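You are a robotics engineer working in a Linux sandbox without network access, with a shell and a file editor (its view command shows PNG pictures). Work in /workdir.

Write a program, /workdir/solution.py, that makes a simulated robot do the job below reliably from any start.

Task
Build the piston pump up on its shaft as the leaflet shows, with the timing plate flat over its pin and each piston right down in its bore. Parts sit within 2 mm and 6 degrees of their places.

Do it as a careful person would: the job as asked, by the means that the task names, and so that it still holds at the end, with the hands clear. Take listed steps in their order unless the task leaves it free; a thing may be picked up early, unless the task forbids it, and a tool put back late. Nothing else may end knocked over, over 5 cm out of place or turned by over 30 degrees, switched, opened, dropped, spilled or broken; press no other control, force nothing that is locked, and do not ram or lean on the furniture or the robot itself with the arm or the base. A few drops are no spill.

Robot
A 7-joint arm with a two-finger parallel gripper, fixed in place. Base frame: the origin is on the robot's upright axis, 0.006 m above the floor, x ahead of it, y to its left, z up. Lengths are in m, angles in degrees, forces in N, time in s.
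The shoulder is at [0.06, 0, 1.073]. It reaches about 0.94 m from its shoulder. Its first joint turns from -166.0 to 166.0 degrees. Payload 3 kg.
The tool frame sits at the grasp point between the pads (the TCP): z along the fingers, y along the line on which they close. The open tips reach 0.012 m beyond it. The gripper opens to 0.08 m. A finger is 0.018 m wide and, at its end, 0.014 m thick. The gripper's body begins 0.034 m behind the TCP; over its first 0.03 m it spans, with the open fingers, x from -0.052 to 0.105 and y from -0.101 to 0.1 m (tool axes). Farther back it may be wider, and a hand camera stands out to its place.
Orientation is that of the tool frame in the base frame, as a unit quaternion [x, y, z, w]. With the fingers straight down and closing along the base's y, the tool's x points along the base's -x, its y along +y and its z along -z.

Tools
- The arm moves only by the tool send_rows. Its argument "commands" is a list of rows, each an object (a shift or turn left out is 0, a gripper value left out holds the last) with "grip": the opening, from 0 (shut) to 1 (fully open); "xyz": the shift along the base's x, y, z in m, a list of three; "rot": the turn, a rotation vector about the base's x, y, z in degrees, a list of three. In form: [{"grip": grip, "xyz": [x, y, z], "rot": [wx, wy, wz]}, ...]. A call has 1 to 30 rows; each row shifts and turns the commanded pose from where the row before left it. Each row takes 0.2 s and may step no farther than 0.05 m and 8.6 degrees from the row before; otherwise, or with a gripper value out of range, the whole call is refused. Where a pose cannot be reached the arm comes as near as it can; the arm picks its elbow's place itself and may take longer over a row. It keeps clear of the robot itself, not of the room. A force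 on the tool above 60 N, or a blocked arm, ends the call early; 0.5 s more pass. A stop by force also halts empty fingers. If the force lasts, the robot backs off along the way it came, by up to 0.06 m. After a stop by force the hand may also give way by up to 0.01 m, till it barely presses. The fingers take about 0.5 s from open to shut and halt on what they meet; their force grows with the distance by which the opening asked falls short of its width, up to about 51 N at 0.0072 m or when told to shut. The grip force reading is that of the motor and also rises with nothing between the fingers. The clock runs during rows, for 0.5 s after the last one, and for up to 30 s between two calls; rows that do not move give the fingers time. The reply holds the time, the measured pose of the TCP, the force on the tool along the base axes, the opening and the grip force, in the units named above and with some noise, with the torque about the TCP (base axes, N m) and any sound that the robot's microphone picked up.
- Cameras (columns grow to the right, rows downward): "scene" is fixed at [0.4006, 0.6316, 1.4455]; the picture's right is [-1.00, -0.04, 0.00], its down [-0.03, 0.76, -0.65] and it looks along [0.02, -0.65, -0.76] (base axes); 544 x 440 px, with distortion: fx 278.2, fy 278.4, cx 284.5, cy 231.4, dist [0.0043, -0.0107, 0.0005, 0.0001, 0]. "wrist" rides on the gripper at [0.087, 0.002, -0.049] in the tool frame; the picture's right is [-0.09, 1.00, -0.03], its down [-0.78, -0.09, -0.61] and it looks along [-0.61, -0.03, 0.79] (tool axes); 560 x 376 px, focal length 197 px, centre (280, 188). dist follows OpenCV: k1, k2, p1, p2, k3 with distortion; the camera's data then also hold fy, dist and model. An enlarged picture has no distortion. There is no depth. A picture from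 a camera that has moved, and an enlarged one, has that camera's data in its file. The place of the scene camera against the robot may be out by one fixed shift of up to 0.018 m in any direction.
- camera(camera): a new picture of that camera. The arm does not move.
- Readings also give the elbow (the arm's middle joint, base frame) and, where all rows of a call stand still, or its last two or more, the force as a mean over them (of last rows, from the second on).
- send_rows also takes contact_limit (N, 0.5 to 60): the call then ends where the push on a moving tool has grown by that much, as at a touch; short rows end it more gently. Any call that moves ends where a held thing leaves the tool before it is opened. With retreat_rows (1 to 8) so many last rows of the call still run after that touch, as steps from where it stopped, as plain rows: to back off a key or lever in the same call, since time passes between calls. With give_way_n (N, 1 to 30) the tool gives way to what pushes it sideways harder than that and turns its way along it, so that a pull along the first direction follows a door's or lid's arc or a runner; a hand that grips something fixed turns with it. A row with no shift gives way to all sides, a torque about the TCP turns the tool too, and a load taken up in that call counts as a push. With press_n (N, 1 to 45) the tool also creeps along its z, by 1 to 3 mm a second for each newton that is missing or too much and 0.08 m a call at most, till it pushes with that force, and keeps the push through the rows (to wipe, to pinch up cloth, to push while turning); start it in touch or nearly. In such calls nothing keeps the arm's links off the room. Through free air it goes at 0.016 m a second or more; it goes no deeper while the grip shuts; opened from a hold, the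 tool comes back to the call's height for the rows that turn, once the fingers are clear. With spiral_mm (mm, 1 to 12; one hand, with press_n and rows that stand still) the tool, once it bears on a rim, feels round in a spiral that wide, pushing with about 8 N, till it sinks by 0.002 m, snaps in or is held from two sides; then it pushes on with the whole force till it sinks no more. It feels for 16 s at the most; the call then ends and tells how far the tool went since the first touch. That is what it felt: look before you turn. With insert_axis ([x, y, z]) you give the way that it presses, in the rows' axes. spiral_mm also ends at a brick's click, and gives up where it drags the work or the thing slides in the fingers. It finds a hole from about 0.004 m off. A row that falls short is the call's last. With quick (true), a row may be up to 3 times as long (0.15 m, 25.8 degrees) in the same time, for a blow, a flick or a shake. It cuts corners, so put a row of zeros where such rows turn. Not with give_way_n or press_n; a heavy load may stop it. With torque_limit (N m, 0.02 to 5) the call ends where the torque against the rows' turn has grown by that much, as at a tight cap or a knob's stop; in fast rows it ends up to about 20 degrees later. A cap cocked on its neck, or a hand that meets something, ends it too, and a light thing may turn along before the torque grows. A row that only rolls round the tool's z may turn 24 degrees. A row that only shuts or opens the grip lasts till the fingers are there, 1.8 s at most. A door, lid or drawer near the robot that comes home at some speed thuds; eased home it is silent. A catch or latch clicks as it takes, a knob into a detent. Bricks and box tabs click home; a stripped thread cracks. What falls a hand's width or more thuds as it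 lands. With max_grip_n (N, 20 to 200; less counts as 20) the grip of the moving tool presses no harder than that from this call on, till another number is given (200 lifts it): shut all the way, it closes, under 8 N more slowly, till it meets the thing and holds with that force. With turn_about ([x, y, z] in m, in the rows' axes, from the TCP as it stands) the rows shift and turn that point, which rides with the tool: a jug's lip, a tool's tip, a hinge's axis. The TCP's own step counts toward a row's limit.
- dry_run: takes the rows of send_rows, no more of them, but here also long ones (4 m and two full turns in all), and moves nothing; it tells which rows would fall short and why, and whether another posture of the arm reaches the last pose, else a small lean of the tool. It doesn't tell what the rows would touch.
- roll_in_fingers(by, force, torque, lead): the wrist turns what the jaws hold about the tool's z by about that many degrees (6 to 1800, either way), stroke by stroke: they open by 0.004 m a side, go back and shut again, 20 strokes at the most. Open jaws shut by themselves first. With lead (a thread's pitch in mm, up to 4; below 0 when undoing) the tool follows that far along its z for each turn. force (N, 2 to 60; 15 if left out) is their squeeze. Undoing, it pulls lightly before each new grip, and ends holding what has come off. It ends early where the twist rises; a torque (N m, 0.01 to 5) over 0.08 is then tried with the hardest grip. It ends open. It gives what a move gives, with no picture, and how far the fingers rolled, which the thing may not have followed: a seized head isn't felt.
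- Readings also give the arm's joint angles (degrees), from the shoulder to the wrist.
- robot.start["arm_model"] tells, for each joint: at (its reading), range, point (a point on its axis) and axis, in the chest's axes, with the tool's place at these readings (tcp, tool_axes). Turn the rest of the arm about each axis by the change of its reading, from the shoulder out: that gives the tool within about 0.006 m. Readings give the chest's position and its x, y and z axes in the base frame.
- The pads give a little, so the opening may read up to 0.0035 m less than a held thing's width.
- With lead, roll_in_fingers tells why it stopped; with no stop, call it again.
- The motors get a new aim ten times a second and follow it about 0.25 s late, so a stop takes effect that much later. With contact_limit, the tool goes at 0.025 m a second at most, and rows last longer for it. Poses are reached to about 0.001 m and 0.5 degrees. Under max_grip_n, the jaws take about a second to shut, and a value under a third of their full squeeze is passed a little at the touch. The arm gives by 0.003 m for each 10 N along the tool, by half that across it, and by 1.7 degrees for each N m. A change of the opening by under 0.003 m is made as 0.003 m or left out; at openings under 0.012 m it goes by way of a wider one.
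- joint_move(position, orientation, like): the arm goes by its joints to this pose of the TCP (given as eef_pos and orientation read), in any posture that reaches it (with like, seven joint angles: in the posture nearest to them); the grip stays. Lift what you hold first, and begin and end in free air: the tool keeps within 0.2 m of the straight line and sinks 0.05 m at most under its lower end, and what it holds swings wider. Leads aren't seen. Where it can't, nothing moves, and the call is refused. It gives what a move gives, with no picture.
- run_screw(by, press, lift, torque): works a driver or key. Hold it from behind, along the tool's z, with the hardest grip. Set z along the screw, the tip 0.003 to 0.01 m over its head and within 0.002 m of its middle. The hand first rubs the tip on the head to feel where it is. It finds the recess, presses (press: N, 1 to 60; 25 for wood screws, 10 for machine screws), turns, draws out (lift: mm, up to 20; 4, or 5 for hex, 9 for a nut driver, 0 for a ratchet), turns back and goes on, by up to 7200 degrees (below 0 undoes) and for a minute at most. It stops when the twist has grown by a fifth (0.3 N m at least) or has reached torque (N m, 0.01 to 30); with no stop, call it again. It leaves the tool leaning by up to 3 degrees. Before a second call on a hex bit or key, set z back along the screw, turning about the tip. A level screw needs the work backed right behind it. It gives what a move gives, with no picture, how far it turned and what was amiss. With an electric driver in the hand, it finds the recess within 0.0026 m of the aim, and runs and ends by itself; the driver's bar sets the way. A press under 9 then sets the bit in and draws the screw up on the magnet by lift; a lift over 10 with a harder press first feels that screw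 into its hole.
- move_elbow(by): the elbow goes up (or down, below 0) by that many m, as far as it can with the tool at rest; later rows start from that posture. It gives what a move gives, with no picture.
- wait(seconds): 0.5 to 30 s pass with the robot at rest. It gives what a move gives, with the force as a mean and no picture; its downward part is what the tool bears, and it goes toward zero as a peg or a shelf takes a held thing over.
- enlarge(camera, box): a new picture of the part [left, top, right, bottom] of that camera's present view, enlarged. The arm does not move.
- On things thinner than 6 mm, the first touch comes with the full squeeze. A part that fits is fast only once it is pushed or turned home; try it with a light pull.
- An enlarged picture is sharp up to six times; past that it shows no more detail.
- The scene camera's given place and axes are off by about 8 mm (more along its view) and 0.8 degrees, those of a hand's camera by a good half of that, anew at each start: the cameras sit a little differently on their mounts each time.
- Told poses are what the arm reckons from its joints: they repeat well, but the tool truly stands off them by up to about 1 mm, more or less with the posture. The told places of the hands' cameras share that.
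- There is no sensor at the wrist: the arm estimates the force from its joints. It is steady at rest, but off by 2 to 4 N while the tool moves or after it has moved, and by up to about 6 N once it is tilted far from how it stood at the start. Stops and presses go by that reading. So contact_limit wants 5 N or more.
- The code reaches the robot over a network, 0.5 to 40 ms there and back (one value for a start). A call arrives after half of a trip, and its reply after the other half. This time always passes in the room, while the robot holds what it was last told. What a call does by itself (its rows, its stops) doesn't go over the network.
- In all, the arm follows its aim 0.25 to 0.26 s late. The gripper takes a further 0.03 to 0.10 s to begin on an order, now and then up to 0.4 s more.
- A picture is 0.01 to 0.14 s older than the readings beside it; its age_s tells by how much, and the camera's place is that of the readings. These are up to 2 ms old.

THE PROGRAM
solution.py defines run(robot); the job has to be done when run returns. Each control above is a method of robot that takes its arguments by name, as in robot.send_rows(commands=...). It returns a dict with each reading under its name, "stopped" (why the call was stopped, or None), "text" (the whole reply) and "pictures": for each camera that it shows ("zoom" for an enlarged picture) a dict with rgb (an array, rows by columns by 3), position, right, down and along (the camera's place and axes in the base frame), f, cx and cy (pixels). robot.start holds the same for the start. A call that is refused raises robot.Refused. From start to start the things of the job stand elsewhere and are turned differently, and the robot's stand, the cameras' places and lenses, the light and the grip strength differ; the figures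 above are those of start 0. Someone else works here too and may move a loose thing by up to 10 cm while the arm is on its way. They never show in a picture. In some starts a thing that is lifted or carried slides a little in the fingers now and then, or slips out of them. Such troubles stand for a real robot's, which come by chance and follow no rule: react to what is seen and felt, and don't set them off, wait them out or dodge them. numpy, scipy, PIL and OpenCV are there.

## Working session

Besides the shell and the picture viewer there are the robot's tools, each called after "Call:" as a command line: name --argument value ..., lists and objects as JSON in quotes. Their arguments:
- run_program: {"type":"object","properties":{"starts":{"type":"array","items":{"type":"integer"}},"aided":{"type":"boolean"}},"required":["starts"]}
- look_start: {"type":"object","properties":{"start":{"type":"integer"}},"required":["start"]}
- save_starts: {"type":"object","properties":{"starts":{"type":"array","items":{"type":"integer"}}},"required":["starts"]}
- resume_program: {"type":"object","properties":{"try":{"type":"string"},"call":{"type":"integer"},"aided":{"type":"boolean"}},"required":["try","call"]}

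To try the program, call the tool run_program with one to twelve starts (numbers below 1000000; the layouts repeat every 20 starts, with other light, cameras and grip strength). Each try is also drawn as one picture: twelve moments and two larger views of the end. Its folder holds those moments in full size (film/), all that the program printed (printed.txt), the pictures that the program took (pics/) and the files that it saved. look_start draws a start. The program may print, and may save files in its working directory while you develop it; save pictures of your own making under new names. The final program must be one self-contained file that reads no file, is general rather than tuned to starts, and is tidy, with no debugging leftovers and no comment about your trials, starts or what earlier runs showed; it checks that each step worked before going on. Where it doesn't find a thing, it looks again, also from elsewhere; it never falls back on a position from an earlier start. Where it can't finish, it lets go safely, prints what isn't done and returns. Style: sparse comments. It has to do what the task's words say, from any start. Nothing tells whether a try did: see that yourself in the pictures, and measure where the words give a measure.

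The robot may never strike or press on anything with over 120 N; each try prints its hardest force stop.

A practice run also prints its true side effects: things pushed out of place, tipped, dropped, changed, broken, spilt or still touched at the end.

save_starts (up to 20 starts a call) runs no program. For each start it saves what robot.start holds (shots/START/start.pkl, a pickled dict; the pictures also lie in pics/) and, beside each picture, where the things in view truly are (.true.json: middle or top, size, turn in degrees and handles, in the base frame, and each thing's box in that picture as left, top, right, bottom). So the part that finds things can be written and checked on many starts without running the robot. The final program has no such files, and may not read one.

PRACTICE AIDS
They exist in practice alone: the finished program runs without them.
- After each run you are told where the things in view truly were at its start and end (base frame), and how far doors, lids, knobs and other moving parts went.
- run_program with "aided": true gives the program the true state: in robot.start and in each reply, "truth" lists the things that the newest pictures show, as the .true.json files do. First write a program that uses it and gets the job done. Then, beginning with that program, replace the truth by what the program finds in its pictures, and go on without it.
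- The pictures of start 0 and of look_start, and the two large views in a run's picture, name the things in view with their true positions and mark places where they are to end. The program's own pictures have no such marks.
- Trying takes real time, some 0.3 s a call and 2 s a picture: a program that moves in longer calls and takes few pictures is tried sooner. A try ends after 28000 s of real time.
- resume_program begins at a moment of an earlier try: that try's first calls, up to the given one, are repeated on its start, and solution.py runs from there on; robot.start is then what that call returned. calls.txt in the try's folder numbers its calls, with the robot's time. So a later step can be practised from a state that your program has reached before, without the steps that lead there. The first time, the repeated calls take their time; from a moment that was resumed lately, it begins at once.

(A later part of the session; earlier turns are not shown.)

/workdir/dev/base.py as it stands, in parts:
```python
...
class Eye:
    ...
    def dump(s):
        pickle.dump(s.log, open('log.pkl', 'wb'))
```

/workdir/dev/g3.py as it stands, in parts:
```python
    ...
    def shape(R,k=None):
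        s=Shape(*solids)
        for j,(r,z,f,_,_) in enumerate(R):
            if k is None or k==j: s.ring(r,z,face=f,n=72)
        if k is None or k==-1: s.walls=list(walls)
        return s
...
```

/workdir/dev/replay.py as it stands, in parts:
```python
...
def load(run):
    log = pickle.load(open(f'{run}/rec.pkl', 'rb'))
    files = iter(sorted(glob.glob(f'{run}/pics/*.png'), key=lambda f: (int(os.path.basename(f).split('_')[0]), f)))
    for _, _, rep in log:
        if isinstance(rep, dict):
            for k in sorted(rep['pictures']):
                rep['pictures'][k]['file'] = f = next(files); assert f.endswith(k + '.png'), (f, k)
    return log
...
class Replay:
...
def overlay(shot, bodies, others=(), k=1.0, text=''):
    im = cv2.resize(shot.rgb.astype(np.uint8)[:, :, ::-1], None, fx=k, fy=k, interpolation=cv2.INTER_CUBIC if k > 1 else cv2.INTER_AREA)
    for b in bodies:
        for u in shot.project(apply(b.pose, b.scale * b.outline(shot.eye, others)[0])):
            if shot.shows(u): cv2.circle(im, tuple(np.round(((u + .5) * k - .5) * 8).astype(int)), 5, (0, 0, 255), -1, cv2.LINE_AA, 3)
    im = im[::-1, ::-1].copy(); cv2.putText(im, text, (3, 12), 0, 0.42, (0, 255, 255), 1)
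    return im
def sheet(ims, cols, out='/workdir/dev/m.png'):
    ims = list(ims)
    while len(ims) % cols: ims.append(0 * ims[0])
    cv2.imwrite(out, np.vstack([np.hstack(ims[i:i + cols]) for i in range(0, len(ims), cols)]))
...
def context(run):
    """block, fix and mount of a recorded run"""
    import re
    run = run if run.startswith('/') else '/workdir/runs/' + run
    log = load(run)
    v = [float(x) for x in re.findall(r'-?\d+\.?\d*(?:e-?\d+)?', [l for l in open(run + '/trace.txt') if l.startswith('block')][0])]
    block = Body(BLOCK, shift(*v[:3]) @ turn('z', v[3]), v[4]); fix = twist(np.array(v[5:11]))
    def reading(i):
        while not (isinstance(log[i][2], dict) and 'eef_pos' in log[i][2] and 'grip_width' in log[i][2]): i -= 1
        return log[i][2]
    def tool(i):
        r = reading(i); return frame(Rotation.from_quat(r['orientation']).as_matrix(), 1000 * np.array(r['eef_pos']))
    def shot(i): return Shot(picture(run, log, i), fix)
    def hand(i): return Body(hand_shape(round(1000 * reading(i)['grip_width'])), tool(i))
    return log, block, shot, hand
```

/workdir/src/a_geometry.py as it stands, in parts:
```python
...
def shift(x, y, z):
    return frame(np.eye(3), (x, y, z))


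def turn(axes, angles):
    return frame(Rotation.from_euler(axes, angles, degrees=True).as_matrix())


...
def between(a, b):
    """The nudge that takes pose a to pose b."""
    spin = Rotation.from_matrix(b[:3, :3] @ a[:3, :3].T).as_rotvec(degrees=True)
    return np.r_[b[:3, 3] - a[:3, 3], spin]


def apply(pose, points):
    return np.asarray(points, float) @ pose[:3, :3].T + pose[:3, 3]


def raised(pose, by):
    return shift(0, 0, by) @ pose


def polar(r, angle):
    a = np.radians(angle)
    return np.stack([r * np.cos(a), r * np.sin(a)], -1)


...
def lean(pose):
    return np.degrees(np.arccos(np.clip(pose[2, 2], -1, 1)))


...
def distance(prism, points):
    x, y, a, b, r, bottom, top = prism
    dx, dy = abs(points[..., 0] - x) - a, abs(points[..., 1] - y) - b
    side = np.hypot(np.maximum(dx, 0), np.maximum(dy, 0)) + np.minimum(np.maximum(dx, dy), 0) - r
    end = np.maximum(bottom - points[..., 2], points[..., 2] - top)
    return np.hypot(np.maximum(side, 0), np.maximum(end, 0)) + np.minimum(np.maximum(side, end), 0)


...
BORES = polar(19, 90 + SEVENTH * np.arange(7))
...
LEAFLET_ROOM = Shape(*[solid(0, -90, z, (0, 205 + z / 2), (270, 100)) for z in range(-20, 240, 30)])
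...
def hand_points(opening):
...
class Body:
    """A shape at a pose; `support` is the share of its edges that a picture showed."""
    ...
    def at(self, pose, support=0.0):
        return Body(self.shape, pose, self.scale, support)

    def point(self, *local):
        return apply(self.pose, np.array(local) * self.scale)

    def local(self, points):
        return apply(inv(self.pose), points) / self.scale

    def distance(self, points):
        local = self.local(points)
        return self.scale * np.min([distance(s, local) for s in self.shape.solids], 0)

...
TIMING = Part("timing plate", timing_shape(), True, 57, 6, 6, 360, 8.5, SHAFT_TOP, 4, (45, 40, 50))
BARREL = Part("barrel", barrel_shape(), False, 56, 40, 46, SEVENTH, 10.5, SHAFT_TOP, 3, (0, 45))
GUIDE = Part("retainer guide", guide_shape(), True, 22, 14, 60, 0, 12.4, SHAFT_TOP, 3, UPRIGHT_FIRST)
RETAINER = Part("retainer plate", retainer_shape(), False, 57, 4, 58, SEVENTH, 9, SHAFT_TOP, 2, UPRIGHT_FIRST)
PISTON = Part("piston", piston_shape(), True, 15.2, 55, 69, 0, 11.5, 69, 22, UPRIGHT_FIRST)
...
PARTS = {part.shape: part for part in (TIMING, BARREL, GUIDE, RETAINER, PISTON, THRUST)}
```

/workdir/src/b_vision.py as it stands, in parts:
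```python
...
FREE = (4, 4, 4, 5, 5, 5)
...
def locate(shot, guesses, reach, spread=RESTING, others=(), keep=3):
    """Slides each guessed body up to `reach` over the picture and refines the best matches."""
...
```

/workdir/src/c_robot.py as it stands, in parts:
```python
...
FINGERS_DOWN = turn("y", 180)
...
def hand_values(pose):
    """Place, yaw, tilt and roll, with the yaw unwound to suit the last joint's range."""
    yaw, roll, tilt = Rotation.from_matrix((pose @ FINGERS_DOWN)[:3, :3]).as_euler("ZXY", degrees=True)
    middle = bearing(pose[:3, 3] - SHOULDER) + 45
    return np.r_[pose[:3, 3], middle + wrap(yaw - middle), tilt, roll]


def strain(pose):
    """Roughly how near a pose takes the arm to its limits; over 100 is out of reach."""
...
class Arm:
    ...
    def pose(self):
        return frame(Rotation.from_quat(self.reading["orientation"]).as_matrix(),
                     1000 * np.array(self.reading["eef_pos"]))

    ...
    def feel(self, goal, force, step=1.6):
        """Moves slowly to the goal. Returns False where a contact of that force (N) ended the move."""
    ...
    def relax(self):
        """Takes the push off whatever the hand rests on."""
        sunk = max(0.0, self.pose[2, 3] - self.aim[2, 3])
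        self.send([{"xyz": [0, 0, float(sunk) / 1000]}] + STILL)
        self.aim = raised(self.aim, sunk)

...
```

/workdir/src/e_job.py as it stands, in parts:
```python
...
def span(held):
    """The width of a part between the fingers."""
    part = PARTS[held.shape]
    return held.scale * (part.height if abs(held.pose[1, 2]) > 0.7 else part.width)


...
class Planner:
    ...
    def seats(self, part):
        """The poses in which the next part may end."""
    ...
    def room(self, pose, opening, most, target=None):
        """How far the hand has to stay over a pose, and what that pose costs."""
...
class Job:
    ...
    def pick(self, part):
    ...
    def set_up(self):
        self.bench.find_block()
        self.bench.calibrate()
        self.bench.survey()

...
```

```bash
cd /workdir && grep -n "feel13" runs/013_start4/trace.txt | head -60; sed -n '/#39[0-9] /,/#43[0-9] /p' runs/013_start4/trace.txt | head -40
```

```text
16:#80   feel13 ok [ 0.06  0.78 -0.14] [0.9, -0.6, -2.7]
28:#119   feel13 ok [ 0.32  0.34 -0.3 ] [-0.1, -1.0, -1.7]
37:#141   feel13 ok [-0.19  0.2  -0.34] [-0.6, -1.7, 3.5]
46:#163   feel13 ok [-0.34  0.03 -0.28] [-1.8, 0.1, 3.1]
55:#185   feel13 TOUCH [ 0.37  0.04 25.42] [-1.1, 0.3, 1.2]
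100:#410   feel13 TOUCH [ 0.14  0.36 38.05] [-0.2, 0.2, 2.9]
104:#416   feel13 TOUCH [ 0.44  0.47 37.66] [-1.4, -0.1, 0.4]
108:#422   feel13 TOUCH [ 0.12  0.34 37.87] [-1.3, -1.6, 1.7]
112:#428   feel13 TOUCH [ 0.14  0.52 37.97] [-1.7, -1.5, 1.5]
116:#434   feel13 TOUCH [ 0.15  0.36 38.05] [-0.8, -0.4, 2.4]
120:#440   feel13 TOUCH [ 0.1   0.59 37.95] [-0.8, -1.0, 2.1]
134:#475   feel13 TOUCH [ 0.35  0.78 38.67] [-1.3, 0.1, 2.5]
138:#481   feel13 TOUCH [ 0.28  0.72 38.55] [1.6, 0.3, 1.0]
142:#487   feel13 TOUCH [-0.08  0.33 38.54] [-0.6, -0.2, 1.6]
146:#493   feel13 TOUCH [ 0.44  0.64 38.65] [-0.4, -0.1, 3.5]
150:#499   feel13 TOUCH [ 0.36  0.62 38.47] [0.1, -1.0, 1.6]
154:#505   feel13 TOUCH [ 0.37  0.54 37.83] [0.1, -0.3, 1.1]
168:#540   feel13 TOUCH [ 0.29  0.44 37.9 ] [-1.1, -0.8, 1.6]
172:#546   feel13 TOUCH [ 0.08  0.34 37.75] [-0.4, -1.0, 1.5]
176:#552   feel13 TOUCH [ 0.08  0.59 37.9 ] [0.0, -0.5, 1.5]
180:#558   feel13 TOUCH [ 0.1   0.58 37.88] [0.3, -0.4, 2.0]
184:#564   feel13 TOUCH [ 0.36  0.38 38.22] [-0.9, -0.6, 2.5]
188:#570   feel13 TOUCH [-0.06  0.65 38.22] [-0.7, 0.0, 1.4]
202:#605   feel13 TOUCH [ 0.05  0.16 24.6 ] [-0.4, -0.5, 1.3]
220:#695   feel13 TOUCH [ 1.21  0.22 35.49] [0.1, -0.7, 2.3]
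224:#701   feel13 TOUCH [ 0.64  0.53 36.84] [-0.6, 0.1, 3.0]
228:#707   feel13 TOUCH [ 0.74  0.16 36.64] [-2.1, -0.9, 2.2]
232:#713   feel13 TOUCH [ 0.82  0.76 35.88] [-0.8, -0.8, 2.2]
236:#719   feel13 TOUCH [ 1.08  0.34 36.29] [0.8, -1.5, 2.3]
240:#725   feel13 TOUCH [ 0.89  0.24 36.1 ] [-0.9, 0.4, 2.0]
254:#760   feel13 TOUCH [-0.22  1.14 36.31] [-1.5, -0.2, 4.7]
258:#766   feel13 TOUCH [-0.07  0.93 36.7 ] [-0.2, -0.9, 2.7]
262:#772   feel13 TOUCH [-0.14  1.16 36.12] [-1.4, 0.8, 2.6]
266:#778   feel13 TOUCH [ 0.29  1.12 36.23] [-1.1, -1.1, 4.0]
270:#784   feel13 TOUCH [ 0.67  0.75 36.13] [-1.3, -0.3, 2.2]
274:#790   feel13 TOUCH [ 0.67  0.81 36.83] [-2.0, -1.4, 2.8]
288:#825   feel13 TOUCH [ 1.46  0.57 36.68] [-1.6, 0.2, 4.1]
292:#831   feel13 TOUCH [ 1.01  0.56 36.71] [-0.9, 0.4, 1.8]
296:#837   feel13 TOUCH [ 0.81  0.62 36.9 ] [-2.4, 0.2, 2.7]
300:#843   feel13 TOUCH [ 0.53  0.72 36.72] [-0.7, -1.1, 3.6]
304:#849   feel13 TOUCH [ 0.87  0.68 36.71] [-1.4, -1.8, 1.6]
308:#855   feel13 TOUCH [ 1.08  0.56 36.73] [-1.3, -0.4, 3.3]
322:#890   feel13 TOUCH [-0.19  0.12 26.09] [-0.3, -0.3, 2.9]
343:#983   feel13 TOUCH [ 0.5  -0.26 25.52] [-1.7, 1.1, 3.2]
403:#1322   feel13 TOUCH [ 0.34  0.41 25.58] [-2.7, -1.4, 1.5]
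407:#1328   feel13 TOUCH [ 0.39  0.47 25.4 ] [-2.4, -0.4, 2.5]
411:#1334   feel13 TOUCH [ 0.33  0.76 25.49] [-1.5, -1.0, 2.8]
415:#1340   feel13 TOUCH [ 0.06  0.43 25.79] [-1.8, 0.8, 1.2]
419:#1346   feel13 TOUCH [ 0.13  0.64 25.69] [-1.4, -1.0, 3.3]
423:#1352   feel13 TOUCH [ 0.47  0.84 25.57] [-2.3, -0.9, 2.6]
437:#1387   feel13 TOUCH [ 0.57  0.42 15.49] [-1.4, -0.6, 2.9]
463:#1523   feel13 TOUCH [ 1.29 -0.12 17.3 ] [-2.2, -1.7, 2.1]
484:#1616   feel13 TOUCH [-0.62  0.41 16.35] [-1.1, -2.2, 4.3]
546:#1957   feel13 TOUCH [ 0.9   0.22 26.12] [-1.8, -1.4, 6.0]
550:#1963   feel13 TOUCH [ 1.15 -0.06 25.73] [-3.1, 0.2, 3.5]
554:#1969   feel13 TOUCH [ 0.72  0.23 25.35] [-2.7, -1.6, 3.4]
558:#1975   feel13 TOUCH [ 0.81  0.47 25.56] [-2.3, -1.8, 3.1]
562:#1981   feel13 TOUCH [ 0.65  0.73 24.79] [-2.5, -1.0, 3.2]
566:#1987   feel13 TOUCH [ 0.81  0.85 25.8 ] [-3.6, -1.3, 3.0]
580:#2022   feel13 TOUCH [ 0.19  0.64 15.33] [-1.6, -0.4, 3.2]
#391   push 0.7 [-5.0, -2.7, 36.5]
#393   inspect pist [ 1.05 -0.16  0.24  0.03 -0.45  0.13] sup 0.74
#393 FITTED 5
#398 APPROACH pist(594,263,807 l0 0.70) [595. 263. 809.  74.  -0.   0.] True
#400   feel6 ok [0.07 0.69 0.18] [-0.9, -0.7, 1.8]
#404   feel22 ok [-0.13  0.59 -0.04] [0.1, -2.4, -0.8]
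#407   follow [0.34 0.53 0.03] sup 0.75
#408   in hand pist [-0.06  0.06  0.37 -0.1  -0.04 -0.1 ] sup 0.71 w 13.3
#410   feel13 TOUCH [ 0.14  0.36 38.05] [-0.2, 0.2, 2.9]
#411   in hand pist [-0.19  0.    0.11  0.04 -0.17  0.02] sup 0.71 w 13.3
#413   follow [ 0.1  -0.11  0.01] sup 0.73
#414   in hand pist [ 0.2  -0.   -0.11  0.01  0.21 -1.18] sup 0.69 w 13.3
#416   feel13 TOUCH [ 0.44  0.47 37.66] [-1.4, -0.1, 0.4]
#417   in hand pist [-0.25  0.01  0.13 -0.01 -0.2  -0.02] sup 0.72 w 13.3
#419   follow [-0.23  0.13 -0.02] sup 0.71
#420   in hand pist [ 0.14  0.   -0.1   0.01  0.34 -0.05] sup 0.70 w 13.3
#422   feel13 TOUCH [ 0.12  0.34 37.87] [-1.3, -1.6, 1.7]
#423   in hand pist [-0.15  0.01  0.09  0.   -0.31  0.15] sup 0.70 w 13.3
#425   follow [ 0.   -0.22 -0.  ] sup 0.72
#426   in hand pist [ 0.19 -0.02 -0.11 -0.03  0.32 -0.02] sup 0.69 w 13.3
#428   feel13 TOUCH [ 0.14  0.52 37.97] [-1.7, -1.5, 1.5]
#429   in hand pist [-0.29  0.04  0.16  0.05 -0.3  -0.04] sup 0.71 w 13.3
#431   follow [0.16 0.13 0.02] sup 0.71
```

```bash
cd /workdir && head -30 runs/013_start3/trace.txt; head -22 runs/013_start4/trace.txt
```

```text
block [575.18 301.31 791.93] -37.26 0.9926 [ 1.05 -5.28  2.91  0.12 -0.14  0.11]
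#39 survey timi 0.76 reta 0.69 barr 0.79 guid 0.72 pist 0.69 pist 0.58 pist 0.57 pist 0.52 pist 0.60 pist 0.59 pist 0.57 thru 0.72
#46 APPROACH timi(432,375,763 l0 0.71) [434. 376. 770.  16.  45.   0.] True
#48   feel6 ok [-0.36 -0.25 -0.82] [1.5, 1.6, 1.4]
#52   feel22 ok [-0.66 -0.65 -1.24] [0.3, 2.1, -2.1]
#52 TROUBLE the timing plate would not go in [433. 375. 792.  16.  45.   0.]
#54 PUT DOWN
#57   in hand timi [ 0.29 -0.05 -0.46  0.12  0.28  0.19] sup 0.70 w 55.6
#59   feel6 TOUCH [ 0.57 -0.82 14.86] [-0.1, -0.7, 0.7]
#64 scan timi(423,256,755 l0 0.80)
#69 APPROACH timi(423,255,755 l0 0.77) [425. 258. 766.  61.  45.   0.] True
#71   feel6 ok [ 0.09 -0.53  1.07] [0.7, 1.5, 0.5]
#75   feel22 ok [-0.51 -0.73  1.24] [1.1, 1.1, -2.9]
#78   follow [-0.37  0.14  0.  ] sup 0.88
#79   in hand timi [ 0.04  0.15 -0.15 -0.01 -0.28 -0.15] sup 0.74 w 55.4
#82   feel13 ok [-0.27 -0.34 -0.27] [1.9, 1.0, 1.2]
#83   in hand timi [ 0.02  0.01 -0.04 -0.15  0.18 -0.02] sup 0.73 w 55.4
#87   inspect timi [-0.53 -0.29 -0.67  0.34  0.14 -0.15] sup 0.84
#87 FITTED 1
#92 APPROACH barr(487,170,789 l0 0.79) [487. 170. 791.  68.  -0.   0.] True
#94   feel6 ok [-0.27  0.44  0.07] [-0.5, -0.1, 0.5]
#98   feel22 ok [-0.17  0.54  0.2 ] [-0.7, -0.2, -5.4]
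#101   follow [ 0.35 -0.03 -0.  ] sup 0.84
#102   in hand barr [0.11 0.45 0.14 0.09 0.04 0.07] sup 0.74 w 55.1
#105   feel13 ok [-0.04  0.59  0.32] [-0.3, 0.1, -3.9]
#106   in hand barr [ 0.02  0.01  0.    0.   -0.04 -0.02] sup 0.72 w 55.1
#110   inspect barr [-0.25  0.31 -0.26  0.13 -0.07 -0.15] sup 0.81
#110 FITTED 2
#115 APPROACH guid(422,122,763 l0 0.77) [423. 123. 763.  64.   0.   0.] True
#117   feel6 ok [-0.37 -0.43 -0.64] [0.3, 0.0, 0.5]
block [506.9  504.62 795.66] -34.89 0.9614 [-0.99  3.76 -6.35  0.03  0.26 -0.15]
#39 survey timi 0.69 reta 0.66 guid 0.70 barr 0.82 pist 0.53 pist 0.52 pist 0.51 pist 0.64 thru 0.70 pist 0.68 pist 0.61 pist 0.51
#44 APPROACH timi(365,570,768 l0 0.73) [364. 570. 775. 185.  45.  -0.] True
#46   feel6 ok [ 0.99 -0.01 -0.97] [1.0, -1.2, -2.3]
#50   feel22 ok [ 1.09 -0.11 -1.08] [1.8, 0.5, -3.8]
#50 TROUBLE the timing plate would not go in [365. 570. 797. 185.  45.   0.]
#52 PUT DOWN
#55   in hand timi [ 0.3   0.12 -0.27  0.16  0.71  0.17] sup 0.65 w 53.8
#57   feel6 TOUCH [ 0.68  0.98 14.1 ] [0.1, -2.4, 0.0]
#62 scan timi(489,352,760 l0 0.80)
#67 APPROACH timi(489,352,760 l0 0.74) [489. 355. 770. 116.  45.   0.] True
#69   feel6 ok [1.39 1.29 0.68] [-0.2, -0.6, 2.5]
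#73   feel22 ok [ 0.59  0.79 -0.23] [1.5, -0.8, -2.7]
#76   follow [-0.05 -0.08  0.01] sup 0.52
#77   in hand timi [ 0.38 -1.43 -0.19  0.28 -0.07  0.29] sup 0.66 w 53.6
#80   feel13 ok [ 0.06  0.78 -0.14] [0.9, -0.6, -2.7]
#81   in hand timi [-0.05 -0.02  0.11 -0.03 -0.83 -0.14] sup 0.70 w 53.6
#85   inspect timi [ 0.06  0.52 -0.38 -0.39  0.11 -0.07] sup 0.69
#85 FITTED 1
#90 APPROACH barr(309,385,793 l0 0.74) [309. 386. 795. 101.  -0.   0.] True
#92   feel6 ok [ 1.15 -0.07 -0.02] [-1.2, -1.0, 0.1]
#96 TROUBLE stopped in row 6: the held thing left the tool; the commanded pose is now the measured one [310. 386. 822. 101.  -0.   0.]
```

```bash
cd /workdir && cat > dev/t2.py <<'E'
exec(open('/workdir/dev/replay.py').read())
log,block,shot,hand=context('013_start4')
ims=[]
for i in (182,407,413,602,692,887,1319):
    while log[i][0]!='enlarge': i+=1
    s=shot(i); h=hand(i)
    b=locate(s,[block],20,(8,8,.001,.001,.001,3),[h,Body(BARREL.shape,raised(block.pose,46*block.scale),block.scale)])
    p=Body(PISTON.shape,h.pose@FINGERS_DOWN@shift(0,0,0),block.scale)
    p=locate(shot(i+1),[p],6,FREE,[h])
    g=[Body(RETAINER.shape,raised(b.pose,58*b.scale)@turn('z',a),b.scale) for a in range(-24,25,4)]
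    r=locate(s,g,20,(3,3,.001,.001,.001,5),[h,p,b,Body(GUIDE.shape,raised(b.pose,60*b.scale),b.scale)])
    j=i+3
    while log[j][0]!='enlarge': j+=1
    p2=locate(shot(j),[Body(PISTON.shape,hand(j).pose@FINGERS_DOWN,block.scale)],6,FREE,[hand(j),r,b])
    tip=p2.point(0,0,-55); holes=apply(r.pose,np.c_[BORES,np.zeros(7)]*b.scale); d=tip-holes; d=d[norm(d,axis=1).argmin()]
    print(i,j,'block',between(block.pose,b.pose)[[0,1,5]],round(b.support,2),'ret',between(b.pose,r.pose)[[0,1,5]],round(r.support,2),'tip-hole',d, round(p2.support,2))
    ims+=[overlay(s,[r],[h,p,b],0.7,str(i))]
sheet(ims,4)
E
python3 dev/t2.py
```

```text
182 186 block [0.35 0.33 0.01] 0.59 ret [-0.31 -0.02  0.5 ] 0.59 tip-hole [  0.04   0.53 -15.16] 0.55
407 411 block [1.71 2.02 0.13] 0.71 ret [-0.44  0.3   4.61] 0.52 tip-hole [ 1.5   1.03 -3.34] 0.72
413 417 block [1.8  1.91 0.14] 0.69 ret [-0.2   0.65  2.1 ] 0.52 tip-hole [ 0.98  0.54 -3.62] 0.71
602 606 block [1.8  2.17 0.07] 0.72 ret [-0.65 -0.03  1.47] 0.53 tip-hole [  1.23   0.84 -14.69] 0.63
692 696 block [1.91 2.56 0.01] 0.59 ret [-0.22 -0.02 -2.41] 0.43 tip-hole [ 1.3   1.33 -4.74] 0.55
887 891 block [2.   2.21 0.27] 0.58 ret [ 0.04 -0.5  -0.31] 0.43 tip-hole [ -0.14   0.62 -14.37] 0.55
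1319 1323 block [4.88 5.56 0.27] 0.75 ret [-0.02 -0.2   3.78] 0.42 tip-hole [ 1.96  0.52 -4.11] 0.6
```

View /workdir/dev/m.png

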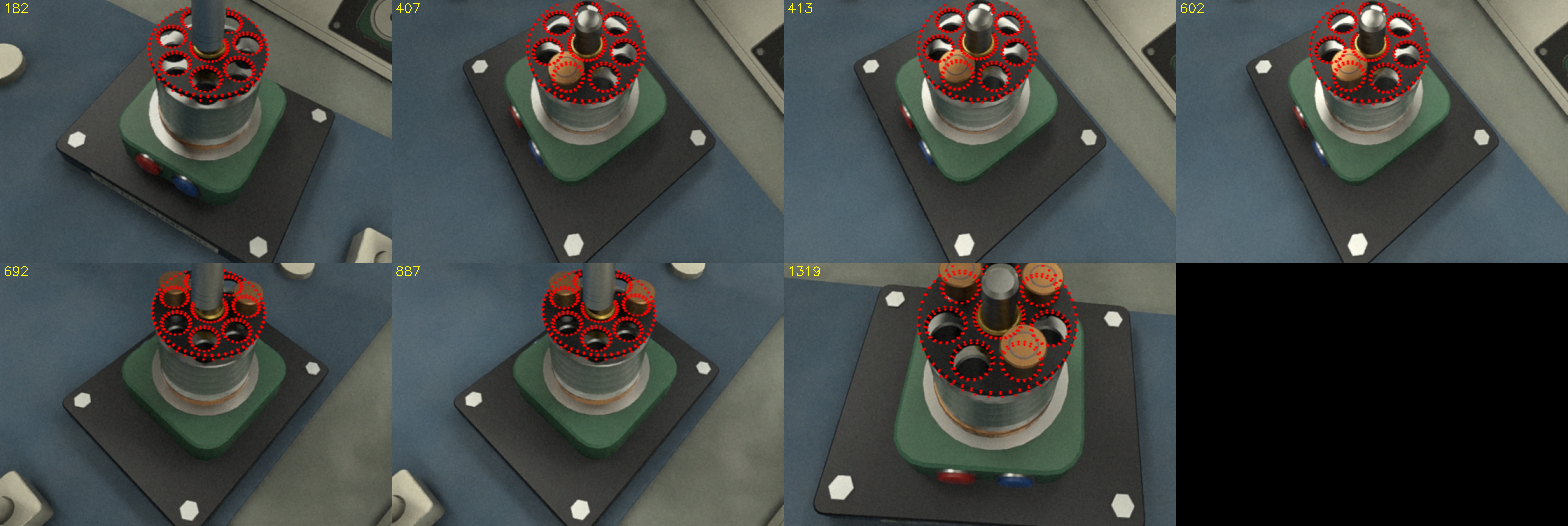

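```bash
cd /workdir && cat > dev/push_test.py <<'E'

def run(robot):
    np.set_printoptions(precision=1, suppress=True, linewidth=200)
    arm = Arm(robot)
    arm.relax()
    start = arm.aim
    rest = np.array(arm.reading["wrist_force"])
    for a in range(0, 400, 60):
        ok = arm.feel(shift(*polar(1.3, a), -3.5) @ start, 13)
        print(a, ok, between(start, arm.pose)[:3], arm.reading["wrist_force"] - rest)
    ok = arm.feel(shift(0, 0, -3.5) @ start, 13)
    print(ok, between(start, arm.pose)[:3], arm.reading["wrist_force"] - rest)
    ok = arm.feel(shift(0, 0, -30) @ start, 13)
    print(ok, between(start, arm.pose)[:3], arm.reading["wrist_force"] - rest)
E
cat src/a_geometry.py src/b_vision.py src/c_robot.py dev/push_test.py > solution.py
```

```text
(no output)
```

Call:
resume_program --try "013_start4" --call 410 --aided true

```text
start 4: the program ran to its end; ended at 528 s after 10 calls; force stops 0; side effects: pp piston5 is still touched; picture: runs/015_start4/film.png
truly, at the start (base frame, m): timing plate middle [0.365, 0.57, 0.766], turned 5.0 degrees; piston barrel middle [0.308, 0.385, 0.775], turned 62.0 degrees; retainer guide middle [0.241, 0.595, 0.762], turned 56.0 degrees; retainer plate middle [0.286, 0.625, 0.765], turned -24.0 degrees; thrust plate middle [0.742, 0.249, 0.767], turned -86.0 degrees; slipper piston middle [0.597, 0.415, 0.782], turned -35.0 degrees; slipper piston middle [0.633, 0.389, 0.782], turned -35.0 degrees; slipper piston middle [0.669, 0.364, 0.782], turned -35.0 degrees; slipper piston middle [0.737, 0.35, 0.782], turned 42.0 degrees; slipper piston middle [0.52, 0.265, 0.782], turned 1.0 degrees; slipper piston middle [0.593, 0.263, 0.782], turned -152.0 degrees; slipper piston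 middle [0.648, 0.198, 0.782], turned 71.0 degrees; piston pump board middle [0.458, 0.435, 0.761], turned -35.0 degrees; port block middle [0.506, 0.505, 0.815], turned -35.0 degrees
truly, at the end (base frame, m): timing plate middle [0.508, 0.507, 0.799], turned -35.0 degrees; piston barrel middle [0.508, 0.506, 0.821], turned 18.0 degrees; retainer guide middle [0.508, 0.507, 0.847], turned 105.0 degrees; retainer plate middle [0.508, 0.507, 0.85], turned -35.0 degrees; thrust plate middle [0.742, 0.25, 0.767], turned -86.0 degrees; slipper piston middle [0.597, 0.415, 0.782], turned -35.0 degrees; slipper piston middle [0.634, 0.39, 0.782], turned -35.0 degrees; slipper piston middle [0.67, 0.365, 0.782], turned -35.0 degrees; slipper piston middle [0.738, 0.351, 0.782], turned 42.0 degrees; slipper piston middle [0.505, 0.489, 0.836], turned 1.0 degrees; slipper piston middle [0.503, 0.524, 0.867], turned -119.0 degrees; slipper piston middle [0.648, 0.199, 0.782], turned 71.0 degrees; port block middle [0.508, 0.507, 0.815], turned -35.0 degrees; piston pump board middle [0.459, 0.436, 0.761], turned -35.0 degrees; leaflet middle [0.635, 0.702, 0.881], turned -43.0 degrees
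0 True [ 0.4 -0.1 -0.2] [-2.  -2.   5.5]
60 True [ 0.3  0.1 -0.3] [-0.2 -3.5  5.8]
120 True [ 0.1  0.  -0.3] [ 1.5 -2.9  5.3]
180 True [-0.5 -0.1 -0.4] [1.9 0.  5.1]
240 True [-0.7 -0.5 -0.4] [2.5 1.3 5.1]
300 True [-0.5 -0.5 -0.4] [0.4 1.  5.6]
360 True [-0.1 -0.2 -0.4] [-0.9 -1.3  6.2]
True [-0.1 -0.1 -0.4] [ 0.  -2.3  6.4]
False [-0.6 -0.1 -7.9] [ 0.6 -0.2  0.5]
```

```bash
cd /workdir && cat > dev/t3.py <<'E'
exec(open('/workdir/dev/replay.py').read())
for run in sys.argv[1:]:
    job=Job(Replay('/workdir/runs/'+run)); job.set_up()
    g=job.planner.grasp
    def grasp(body):
        r=g(body); held=body.at(inv(r[0])@body.pose); e=job.planner.seats(TIMING)[0]
        print('plan',lean(body.pose),hand_values(r[0]),job.planner.room(e@inv(held.pose),span(held)+3,20), held.place); return r
    job.planner.grasp=grasp
    job.pick(TIMING)
    held=job.held; e=job.planner.seats(TIMING)[0]; pose=e@inv(held.pose)
    print('held',held.place,hand_values(pose),strain(pose),job.planner.room(pose,span(held)+3,20))
    pts=apply(pose,hand_points(round(span(held)+3))); d=job.bench.block.distance(pts); k=np.argsort(d)[:60:6]
    print(np.c_[d[k],hand_points(round(span(held)+3))[k],job.bench.block.local(pts[k])])
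    print([(PARTS[b.shape].name,round(b.distance(pts).min())) for b in job.bench.loose])
    pickle.dump((job.bench.block.pose,job.bench.scale,held.pose),open('/workdir/dev/%s.pkl'%run,'wb'))
E
python3 dev/t3.py 013_start3 013_start4
```

```text
plan 0.0001883920762308884 [434.15 376.55 769.38  15.75  45.     0.  ] (np.float64(3.4815425383682106), np.float64(4.477177324477275)) [-2.73  0.    5.73]
held [-2.52  0.24  4.92] [576.62 300.4  803.15 -24.26  44.9    0.09] 0.99435446704357 (np.float64(4.257653500824397), np.float64(5.252007967867968))
[[ -2.67  -8.7  -38.4   11.7    8.35 -38.01  -3.29]
 [ -2.56  -8.7   35.6   11.7   -8.42  34.63  -3.18]
 [ -0.77  -8.7  -35.6    9.03   9.57 -34.83  -1.38]
 [ -0.66  -8.7   38.4    9.03  -7.21  37.81  -1.26]
 [ -0.61  -5.8  -30.    11.7    4.43 -30.23  -1.22]
 [  0.41  -5.8   44.    11.7  -12.34  42.41  -1.1 ]
 [  0.78  -5.8   30.     9.03  -7.32  29.09   0.78]
 [  1.07  -8.7  -44.     9.03  11.48 -43.08  -1.39]
 [  1.24  -8.7   41.2    6.36  -5.99  40.98   0.65]
 [  1.49  -8.7  -44.    11.7    9.62 -43.5   -3.3 ]]
[('retainer plate', 221), ('barrel', 61), ('retainer guide', 159), ('piston', 117), ('piston', 38), ('piston', 68), ('piston', 102), ('piston', 181), ('piston', 89), ('piston', 142), ('thrust plate', 205)]
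plan 0.0002494845804248241 [363.39 571.01 774.24 185.08  45.    -0.  ] (np.float64(3.4035590239715856), np.float64(3.9181973700454824)) [-2.92  0.    5.92]
held [-3.05 -0.2   4.69] [505.81 505.1  806.9  145.17  45.08  -0.33] 0.5160321806534729 (np.float64(4.362588694427874), np.float64(4.878620875081347))
[[ -2.82  -8.7   37.4   11.7    1.05 -39.05  -3.53]
 [ -2.4   -8.7  -34.6   11.7    0.98  35.84  -3.1 ]
 [ -0.76  -5.8   37.4   11.7    3.18 -39.06  -1.4 ]
 [ -0.52  -8.7  -34.6    9.03  -0.99  35.83  -1.14]
 [ -0.34  -5.8  -37.4   11.7    3.1   38.74  -0.95]
 [  0.41  -8.7   31.8    6.36  -2.89 -33.25   0.43]
 [  0.78  -8.7  -31.8    6.36  -2.96  32.9    0.81]
 [  1.11  -2.9  -31.8   11.7    5.24  32.91   1.15]
 [  1.4   -8.7  -40.2    6.36  -2.97  41.64   0.86]
 [  2.46  -8.7  -43.     9.03  -1.    44.56  -1.09]]
[('retainer plate', 143), ('retainer guide', 170), ('barrel', 95), ('piston', 106), ('piston', 151), ('piston', 192), ('piston', 181), ('thrust plate', 302), ('piston', 246), ('piston', 297), ('piston', 216)]
```

```bash
cd /workdir && cat > dev/t4.py <<'E'
exec(open('/workdir/dev/replay.py').read())
log,block,shot,hand=context(sys.argv[1])
c=1000*np.array(log[0][2]['eef_pos']); out=[]
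for i,(n,kw,r) in enumerate(log[:int(sys.argv[3])]):
    if n=='send_rows' and isinstance(r,dict):
        d=1000*np.sum([x.get('xyz',[0,0,0]) for x in kw['commands']],0); c=c+d
        p=1000*np.array(r['eef_pos'])
        if r['stopped']: c=p.copy(); s='STOP '+r['stopped'][-60:]
        else: s=' '.join('%.1f'%v for v in p-c)+(' f' if 'contact_limit' in kw else '')+(' up' if d[2]>0 else '')
        if i>int(sys.argv[2]) and (norm(d)>1 or r['stopped']): out.append('%d: %s'%(i,s))
print(' | '.join(out))
E
python3 dev/t4.py 013_start4 20 186
```

```text
23: 0.1 1.7 0.4 up | 26: 0.1 1.6 0.3 up | 28: 0.3 1.3 -0.7 up | 31: 0.2 1.1 -0.5 up | 34: 0.4 0.8 -0.8 up | 37: 0.4 1.3 -1.1 up | 40: 1.4 1.2 -1.1 up | 43: 1.1 1.0 -1.2 | 45: 1.1 1.6 -1.3 | 46: 1.4 1.2 -1.1 f | 50: 1.5 1.1 -1.2 f up | 52: 1.0 1.1 0.0 up | 53: 0.8 2.1 0.6 up | 56: 0.6 2.2 0.2 | 57: STOP ose now lies on the row's line, as far along as the tool got | 60: -0.2 -0.3 -0.5 up | 61: -0.3 0.3 -0.4 up | 63: -0.1 0.3 -0.2 up | 66: 0.3 0.4 -1.1 | 68: 0.4 0.7 -0.2 | 69: 1.0 0.8 0.5 f | 73: 0.2 0.3 -0.4 f up | 75: 0.1 -0.3 -0.9 up | 78: 0.3 0.3 -0.7 | 79: 0.1 0.1 -0.3 f | 80: -0.3 0.4 -0.4 f | 84: 0.1 0.1 0.1 up | 86: 0.6 -0.5 -0.5 up | 89: 0.6 -1.3 -0.7 | 91: 0.3 -0.7 -0.6 | 92: 1.0 -0.6 -0.3 f | 96: STOP ng left the tool; the commanded pose is now the measured one | 99: 0.1 -0.1 -0.5 up | 100: 0.4 -0.2 -0.7 up | 102: -0.4 -0.6 0.2 up | 105: -0.5 -0.1 -0.3 | 107: -0.2 -0.1 -0.2 | 108: -0.5 -0.8 -0.8 f | 112: 0.0 -0.3 -0.8 f up | 114: -0.0 0.7 -1.1 up | 117: 0.0 0.4 -0.1 | 118: -0.3 0.2 -1.6 f | 119: 0.2 0.3 -0.6 f | 123: -0.5 0.1 -1.4 up | 125: -0.5 0.2 -1.4 up | 128: -0.6 -0.1 -1.1 | 130: -0.8 -0.2 -1.8 | 131: -0.7 0.1 -0.3 f | 135: -0.3 -0.4 -1.8 f up | 137: -1.4 0.1 -2.2 up | 140: -1.0 0.0 -2.4 | 141: -0.6 0.2 -1.3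 f | 145: -0.7 0.0 -2.9 up | 147: -0.9 -0.3 -3.1 up | 150: -1.3 -0.3 -3.5 | 152: -0.7 0.3 -3.2 | 153: -0.4 0.1 -3.2 f | 157: -0.7 -0.1 -2.9 f up | 159: -0.9 -1.1 -3.3 up | 162: -0.9 -0.6 -2.8 | 163: -0.9 -0.1 -2.1 f | 167: -1.2 -0.3 -3.4 up | 169: -1.8 -0.4 -3.5 up | 172: -1.1 -0.7 -2.6 | 174: -2.0 -0.4 -3.5 | 175: -1.2 -0.9 -3.7 f | 179: -1.4 -0.5 -3.7 f up | 181: -1.5 -0.7 -3.7 up | 184: -1.2 -0.4 -4.1 | 185: STOP ose now lies on the row's line, as far along as the tool got
```

```bash
cd /workdir && cat > dev/t4.py <<'E'
exec(open('/workdir/dev/replay.py').read())
import numpy as np
for run,lo,hi in (('013_start4',96,185),('013_start1',0,400),('013_start3',0,400),('012_start5',0,400)):
    log=pickle.load(open('/workdir/runs/%s/rec.pkl'%run,'rb'))
    for dec in (9,5,4):
        c=1000*np.array(log[0][2]['eef_pos']); segs=[[]]
        for i,(n,kw,r) in enumerate(log[:hi]):
            if n=='send_rows' and isinstance(r,dict):
                d=1000*np.sum(np.round([x.get('xyz',[0,0,0]) for x in kw['commands']],dec),0); c=c+d
                p=1000*np.array(r['eef_pos'])
                if r['stopped']: c=p.copy(); segs.append([])
                elif 'contact_limit' not in kw and norm(d)>8: segs[-1].append(p-c)
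        s=np.array(max(segs,key=len))
        print(run,dec,len(s),'std',s.std(0),'diffstd',np.diff(s,axis=0).std(0)/2**.5,'z',s[::3,2].round(1))
E
python3 dev/t4.py; sed -n 120,126p runs/013_start4/calls.txt | cut -c1-400
```

```text
013_start4 9 25 std [0.58 0.38 1.31] diffstd [0.31 0.3  0.4 ] z [-0.5 -0.3 -0.1 -1.1 -2.4 -3.5 -2.8 -2.6 -4.1]
013_start4 5 25 std [0.5  0.39 1.27] diffstd [0.31 0.31 0.4 ] z [-0.5 -0.2 -0.  -1.1 -2.3 -3.4 -2.7 -2.4 -3.9]
013_start4 4 25 std [0.29 0.26 0.34] diffstd [0.29 0.25 0.38] z [-0.2 -0.2  0.4  0.3 -0.5 -0.3  0.4  0.6 -0.3]
013_start1 9 41 std [0.66 0.38 1.32] diffstd [0.29 0.28 0.37] z [ 0.5  0.8  0.9  2.3  2.4  1.4 -0.1  0.4 -0.1 -0.1 -0.5 -1.4 -2.1 -1.4]
013_start1 5 41 std [0.69 0.37 1.28] diffstd [0.3  0.28 0.37] z [ 0.5  0.8  1.   2.3  2.4  1.3 -0.2  0.3  0.1  0.1 -0.3 -1.3 -2.  -1.3]
013_start1 4 41 std [0.29 0.24 0.24] diffstd [0.28 0.25 0.24] z [ 0.4  0.2  0.   0.3  0.  -0.2  0.1 -0.2  0.1 -0.2  0.2  0.2  0.1  0.3]
013_start3 9 32 std [0.34 0.36 0.5 ] diffstd [0.27 0.31 0.39] z [ 0.8  0.8  1.   0.3  1.   0.6 -0.1  1.1  0.3  1.4  1. ]
013_start3 5 32 std [0.33 0.36 0.46] diffstd [0.27 0.32 0.37] z [0.8 0.8 1.  0.3 1.  0.8 0.  1.3 0.4 1.4 1.1]
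013_start3 4 32 std [0.27 0.28 0.23] diffstd [0.27 0.3  0.26] z [ 0.1 -0.2  0.1  0.3  0.4  0.2 -0.1  0.7  0.3  0.3  0.2]
012_start5 9 45 std [0.36 0.59 1.2 ] diffstd [0.24 0.29 0.33] z [ 0.  -1.  -0.9 -0.7 -0.2  0.3 -0.7 -0.2 -0.3  0.7  0.9  1.8  2.   3.2  2.2]
012_start5 5 45 std [0.35 0.59 1.19] diffstd [0.24 0.29 0.33] z [ 0.  -0.9 -0.8 -0.5 -0.   0.5 -0.5  0.1  0.   0.8  1.   1.9  2.1  3.3  2.4]
012_start5 4 45 std [0.25 0.31 0.24] diffstd [0.23 0.28 0.24] z [-0.1 -0.4 -0.1 -0.1  0.   0.1 -0.4  0.  -0.7  0.  -0.4  0.   0.1  0.4 -0.1]
120 192.8 s enlarge
121 194.0 s send_rows
122 196.1 s send_rows
123 198.7 s send_rows
124 198.7 s enlarge
125 201.7 s send_rows
126 201.7 s enlarge
```

```bash
cd /workdir && cat > dev/t4.py <<'E'
exec(open('/workdir/dev/replay.py').read())
for run,lo,hi in (('013_start1',0,400),('013_start3',0,400),('012_start5',0,400)):
    log=pickle.load(open('/workdir/runs/%s/rec.pkl'%run,'rb'))
    for dec in (9,2,1):
        c=Rotation.from_quat(log[0][2]['orientation']); segs=[[]]
        for i,(n,kw,r) in enumerate(log[:hi]):
            if n=='send_rows' and isinstance(r,dict):
                d=1000*np.sum([x.get('xyz',[0,0,0]) for x in kw['commands']],0)
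                for x in kw['commands']: c=Rotation.from_rotvec(np.round(x.get('rot',[0,0,0]),dec),degrees=True)*c
                p=Rotation.from_quat(r['orientation'])
                if r['stopped']: c=p; segs.append([])
                elif 'contact_limit' not in kw and norm(d)>8: segs[-1].append((p*c.inv()).as_rotvec(degrees=True))
        s=np.array(max(segs,key=len))
        print(run,dec,len(s),'std',s.std(0),'diffstd',np.diff(s,axis=0).std(0)/2**.5)
    print(set(r['stopped'][20:] for n,kw,r in log if isinstance(r,dict) and r.get('stopped')))
E
python3 dev/t4.py | cut -c1-600
```

```text
013_start1 9 41 std [0.18 0.13 0.16] diffstd [0.11 0.13 0.12]
013_start1 2 41 std [0.13 0.14 0.13] diffstd [0.11 0.12 0.12]
013_start1 1 41 std [0.36 0.2  0.36] diffstd [0.25 0.18 0.19]
{"he force on the tool changed by as much as was asked; the commanded pose now lies on the row's line, as far along as the tool got", 'e held thing left the tool; the commanded pose is now the measured one', "e force on the tool changed by as much as was asked; the commanded pose now lies on the row's line, as far along as the tool got"}
013_start3 9 32 std [0.14 0.15 0.13] diffstd [0.1  0.1  0.12]
013_start3 2 32 std [0.14 0.14 0.13] diffstd [0.1  0.1  0.12]
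013_start3 1 32 std [0.22 0.21 0.2 ] diffstd [0.14 0.12 0.15]
{"he force on the tool changed by as much as was asked; the commanded pose now lies on the row's line, as far along as the tool got", "e force on the tool changed by as much as was asked; the commanded pose now lies on the row's line, as far along as the tool got"}
012_start5 9 45 std [0.13 0.13 0.17] diffstd [0.09 0.11 0.11]
012_start5 2 45 std [0.13 0.14 0.14] diffstd [0.09 0.11 0.11]
012_start5 1 45 std [0.21 0.28 0.31] diffstd [0.15 0.15 0.18]
{"he force on the tool changed by as much as was asked; the commanded pose now lies on the row's line, as far along as the tool got", "e force on the tool changed by as much as was asked; the commanded pose now lies on the row's line, as far along as the tool got"}
```

```bash
cd /workdir && python3 - <<'E'
import json,glob
import numpy as np
for s in range(20):
    t={}
    for f in glob.glob(f'shots/{s}/pics/*.true.json')+glob.glob(f'shots/{s}/*.true.json'):
        d=json.load(open(f)); d=d if isinstance(d,list) else d.get('things',d)
        for x in d: t[x['name']]=x
    if s==3: print(t.get('leaflet'), list(t))
    if 'leaflet' in t:
        b,l=t['port block'],t['leaflet']; k=[k for k in b if 'turn' in k or 'yaw' in k][0]; a=np.radians(b[k]); R=np.array([[np.cos(a),np.sin(a),0],[-np.sin(a),np.cos(a),0],[0,0,1]])
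        print(s,np.round(1000*np.array(b['centre'])),round(b[k]),np.round(1000*R@(np.array(l['centre'])-b['centre'])),round(l[k]-b[k]),l['size'])
E
```

```text
None ['timing plate', 'piston barrel', 'retainer guide', 'retainer plate', 'thrust plate', 'slipper piston']
6 [603. 234. 805.] -44 [ 41. 227.  65.] -7 [0.42, 0.193, 0.265]
```

View /workdir/runs/013_start3/film.png

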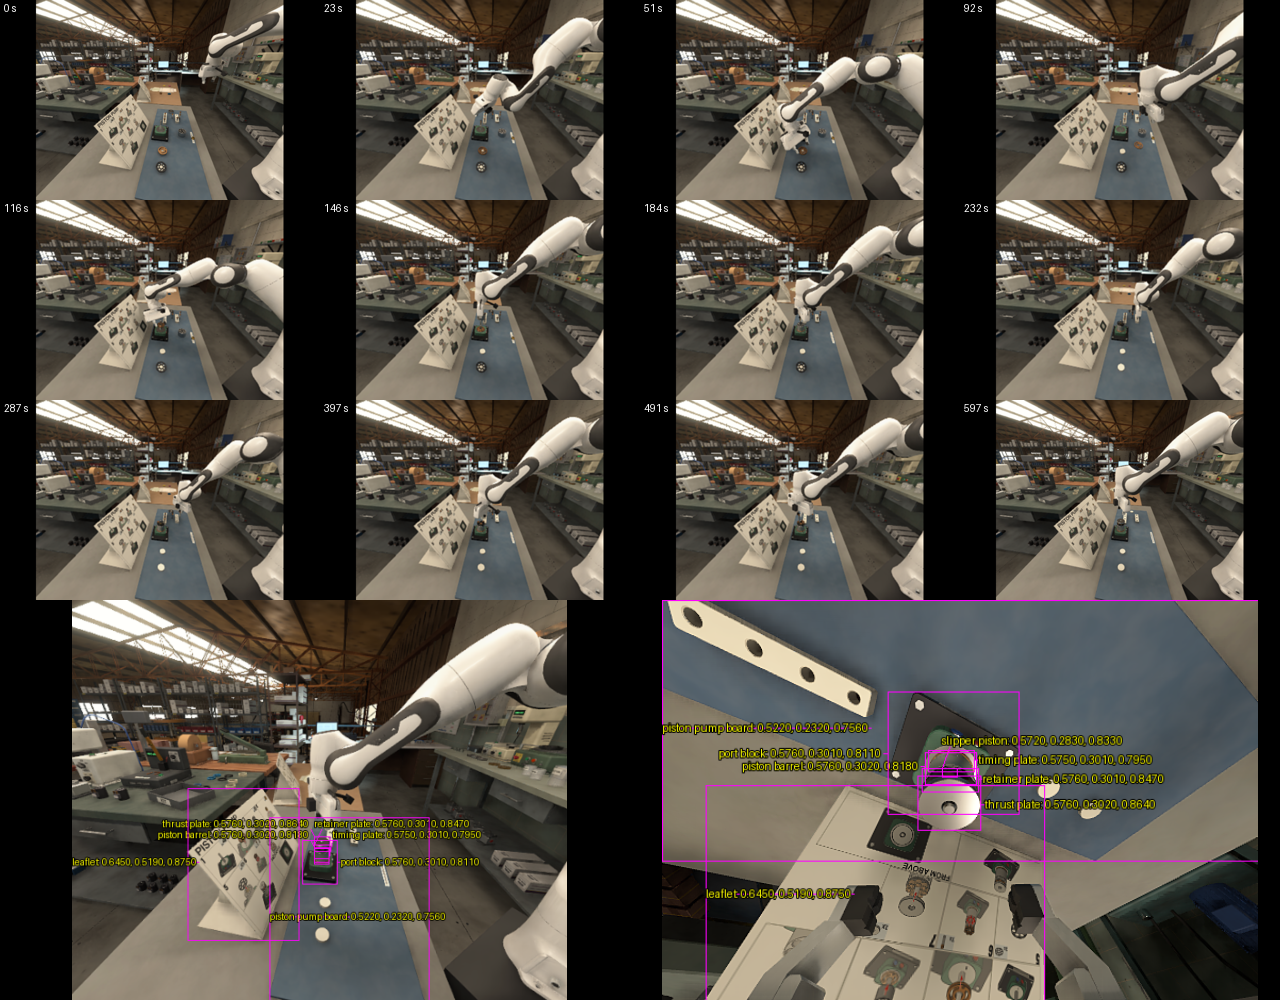

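```bash
cd /workdir && cat > dev/t5.py <<'E'
exec(open('/workdir/dev/replay.py').read())
fs=sorted(glob.glob('runs/013_start3/film/*')); ims=[cv2.imread(f,0) for f in fs]
h,w=ims[0].shape; x0,y0,x1,y1=int(.30*w),int(.60*h),int(.385*w),int(.76*h)
for f,im in zip(fs,ims):
    if im.shape!=(h,w): continue
    r=cv2.matchTemplate(im[y0-15:y1+15,x0-15:x1+15],ims[0][y0:y1,x0:x1],cv2.TM_CCOEFF_NORMED); print(os.path.basename(f),np.array(cv2.minMaxLoc(r)[3])-15,round(r.max(),2),end=' | ')
print()
log,block,shot,hand=context('013_start3')
print('leaflet local',block.local(np.array([645,519,875.]))*block.scale)
for i,(n,kw,r) in enumerate(log):
    if n=='send_rows':
        p=apply(hand(i).pose,hand_points(60)); d=Body(LEAFLET_ROOM,block.pose).distance(p); k=d.argmin()
        if d[k]<-12: print(i,r['time'],round(d[k]),hand_points(60)[k].round(),(block.local(p[k])*block.scale).round(),r['wrist_force'])
E
python3 dev/t5.py
```

```text
00_0s.png [0 0] 1.0 | 01_23s.png [0 0] 0.98 | 02_51s.png [0 0] 0.97 | 03_92s.png [0 0] 0.98 | 04_116s.png [0 0] 0.98 | 05_146s.png [0 0] 0.98 | 06_184s.png [0 0] 0.98 | 07_232s.png [0 0] 0.98 | 08_287s.png [0 0] 0.98 | 09_397s.png [0 0] 0.98 | 10_491s.png [0 0] 0.98 | 11_597s.png [0 0] 1.0 | 
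leaflet local [-76.23 215.53  83.07]
```

```bash
cd /workdir && cat > dev/t5.py <<'E'
exec(open('/workdir/dev/replay.py').read())
fs=sorted(glob.glob('runs/013_start3/film/*')); ims=[cv2.imread(f) for f in fs]
h,w=ims[0].shape[:2]; print(h,w,len(ims))
c=lambda im: cv2.resize(im[int(.40*h):int(.88*h),int(.2*w):int(.6*w)],None,fx=1.3,fy=1.3)
sheet([c(ims[0])]+[c(cv2.absdiff(ims[k],ims[0])*3) for k in (1,2,3,4,5,8,11)],4)
E
python3 dev/t5.py
```

```text
400 640 12
```

View /workdir/dev/m.png

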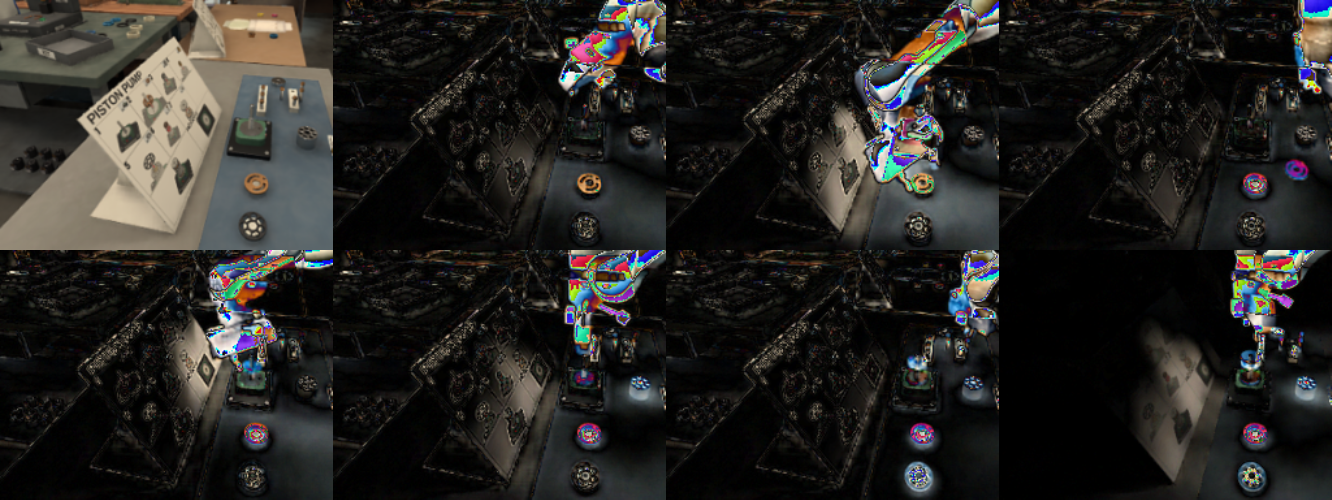

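```bash
cd /workdir && cat > dev/diff.py <<'E'
exec(open('/workdir/dev/replay.py').read())
out=[]
for run in sys.argv[1:]:
    fs=sorted(glob.glob(run+'/film/*')); a,b=cv2.imread(fs[0]),cv2.imread(fs[-1])
    im=cv2.resize(cv2.convertScaleAbs(cv2.absdiff(a,b),alpha=3)[:,70:570],None,fx=0.62,fy=0.62,interpolation=cv2.INTER_AREA); cv2.putText(im,run[5:],(3,12),0,0.42,(0,255,255),1); out.append(im)
sheet(out,5)
E
python3 dev/diff.py runs/012_start* runs/013_start1 runs/013_start4
```

```text
(no output)
```

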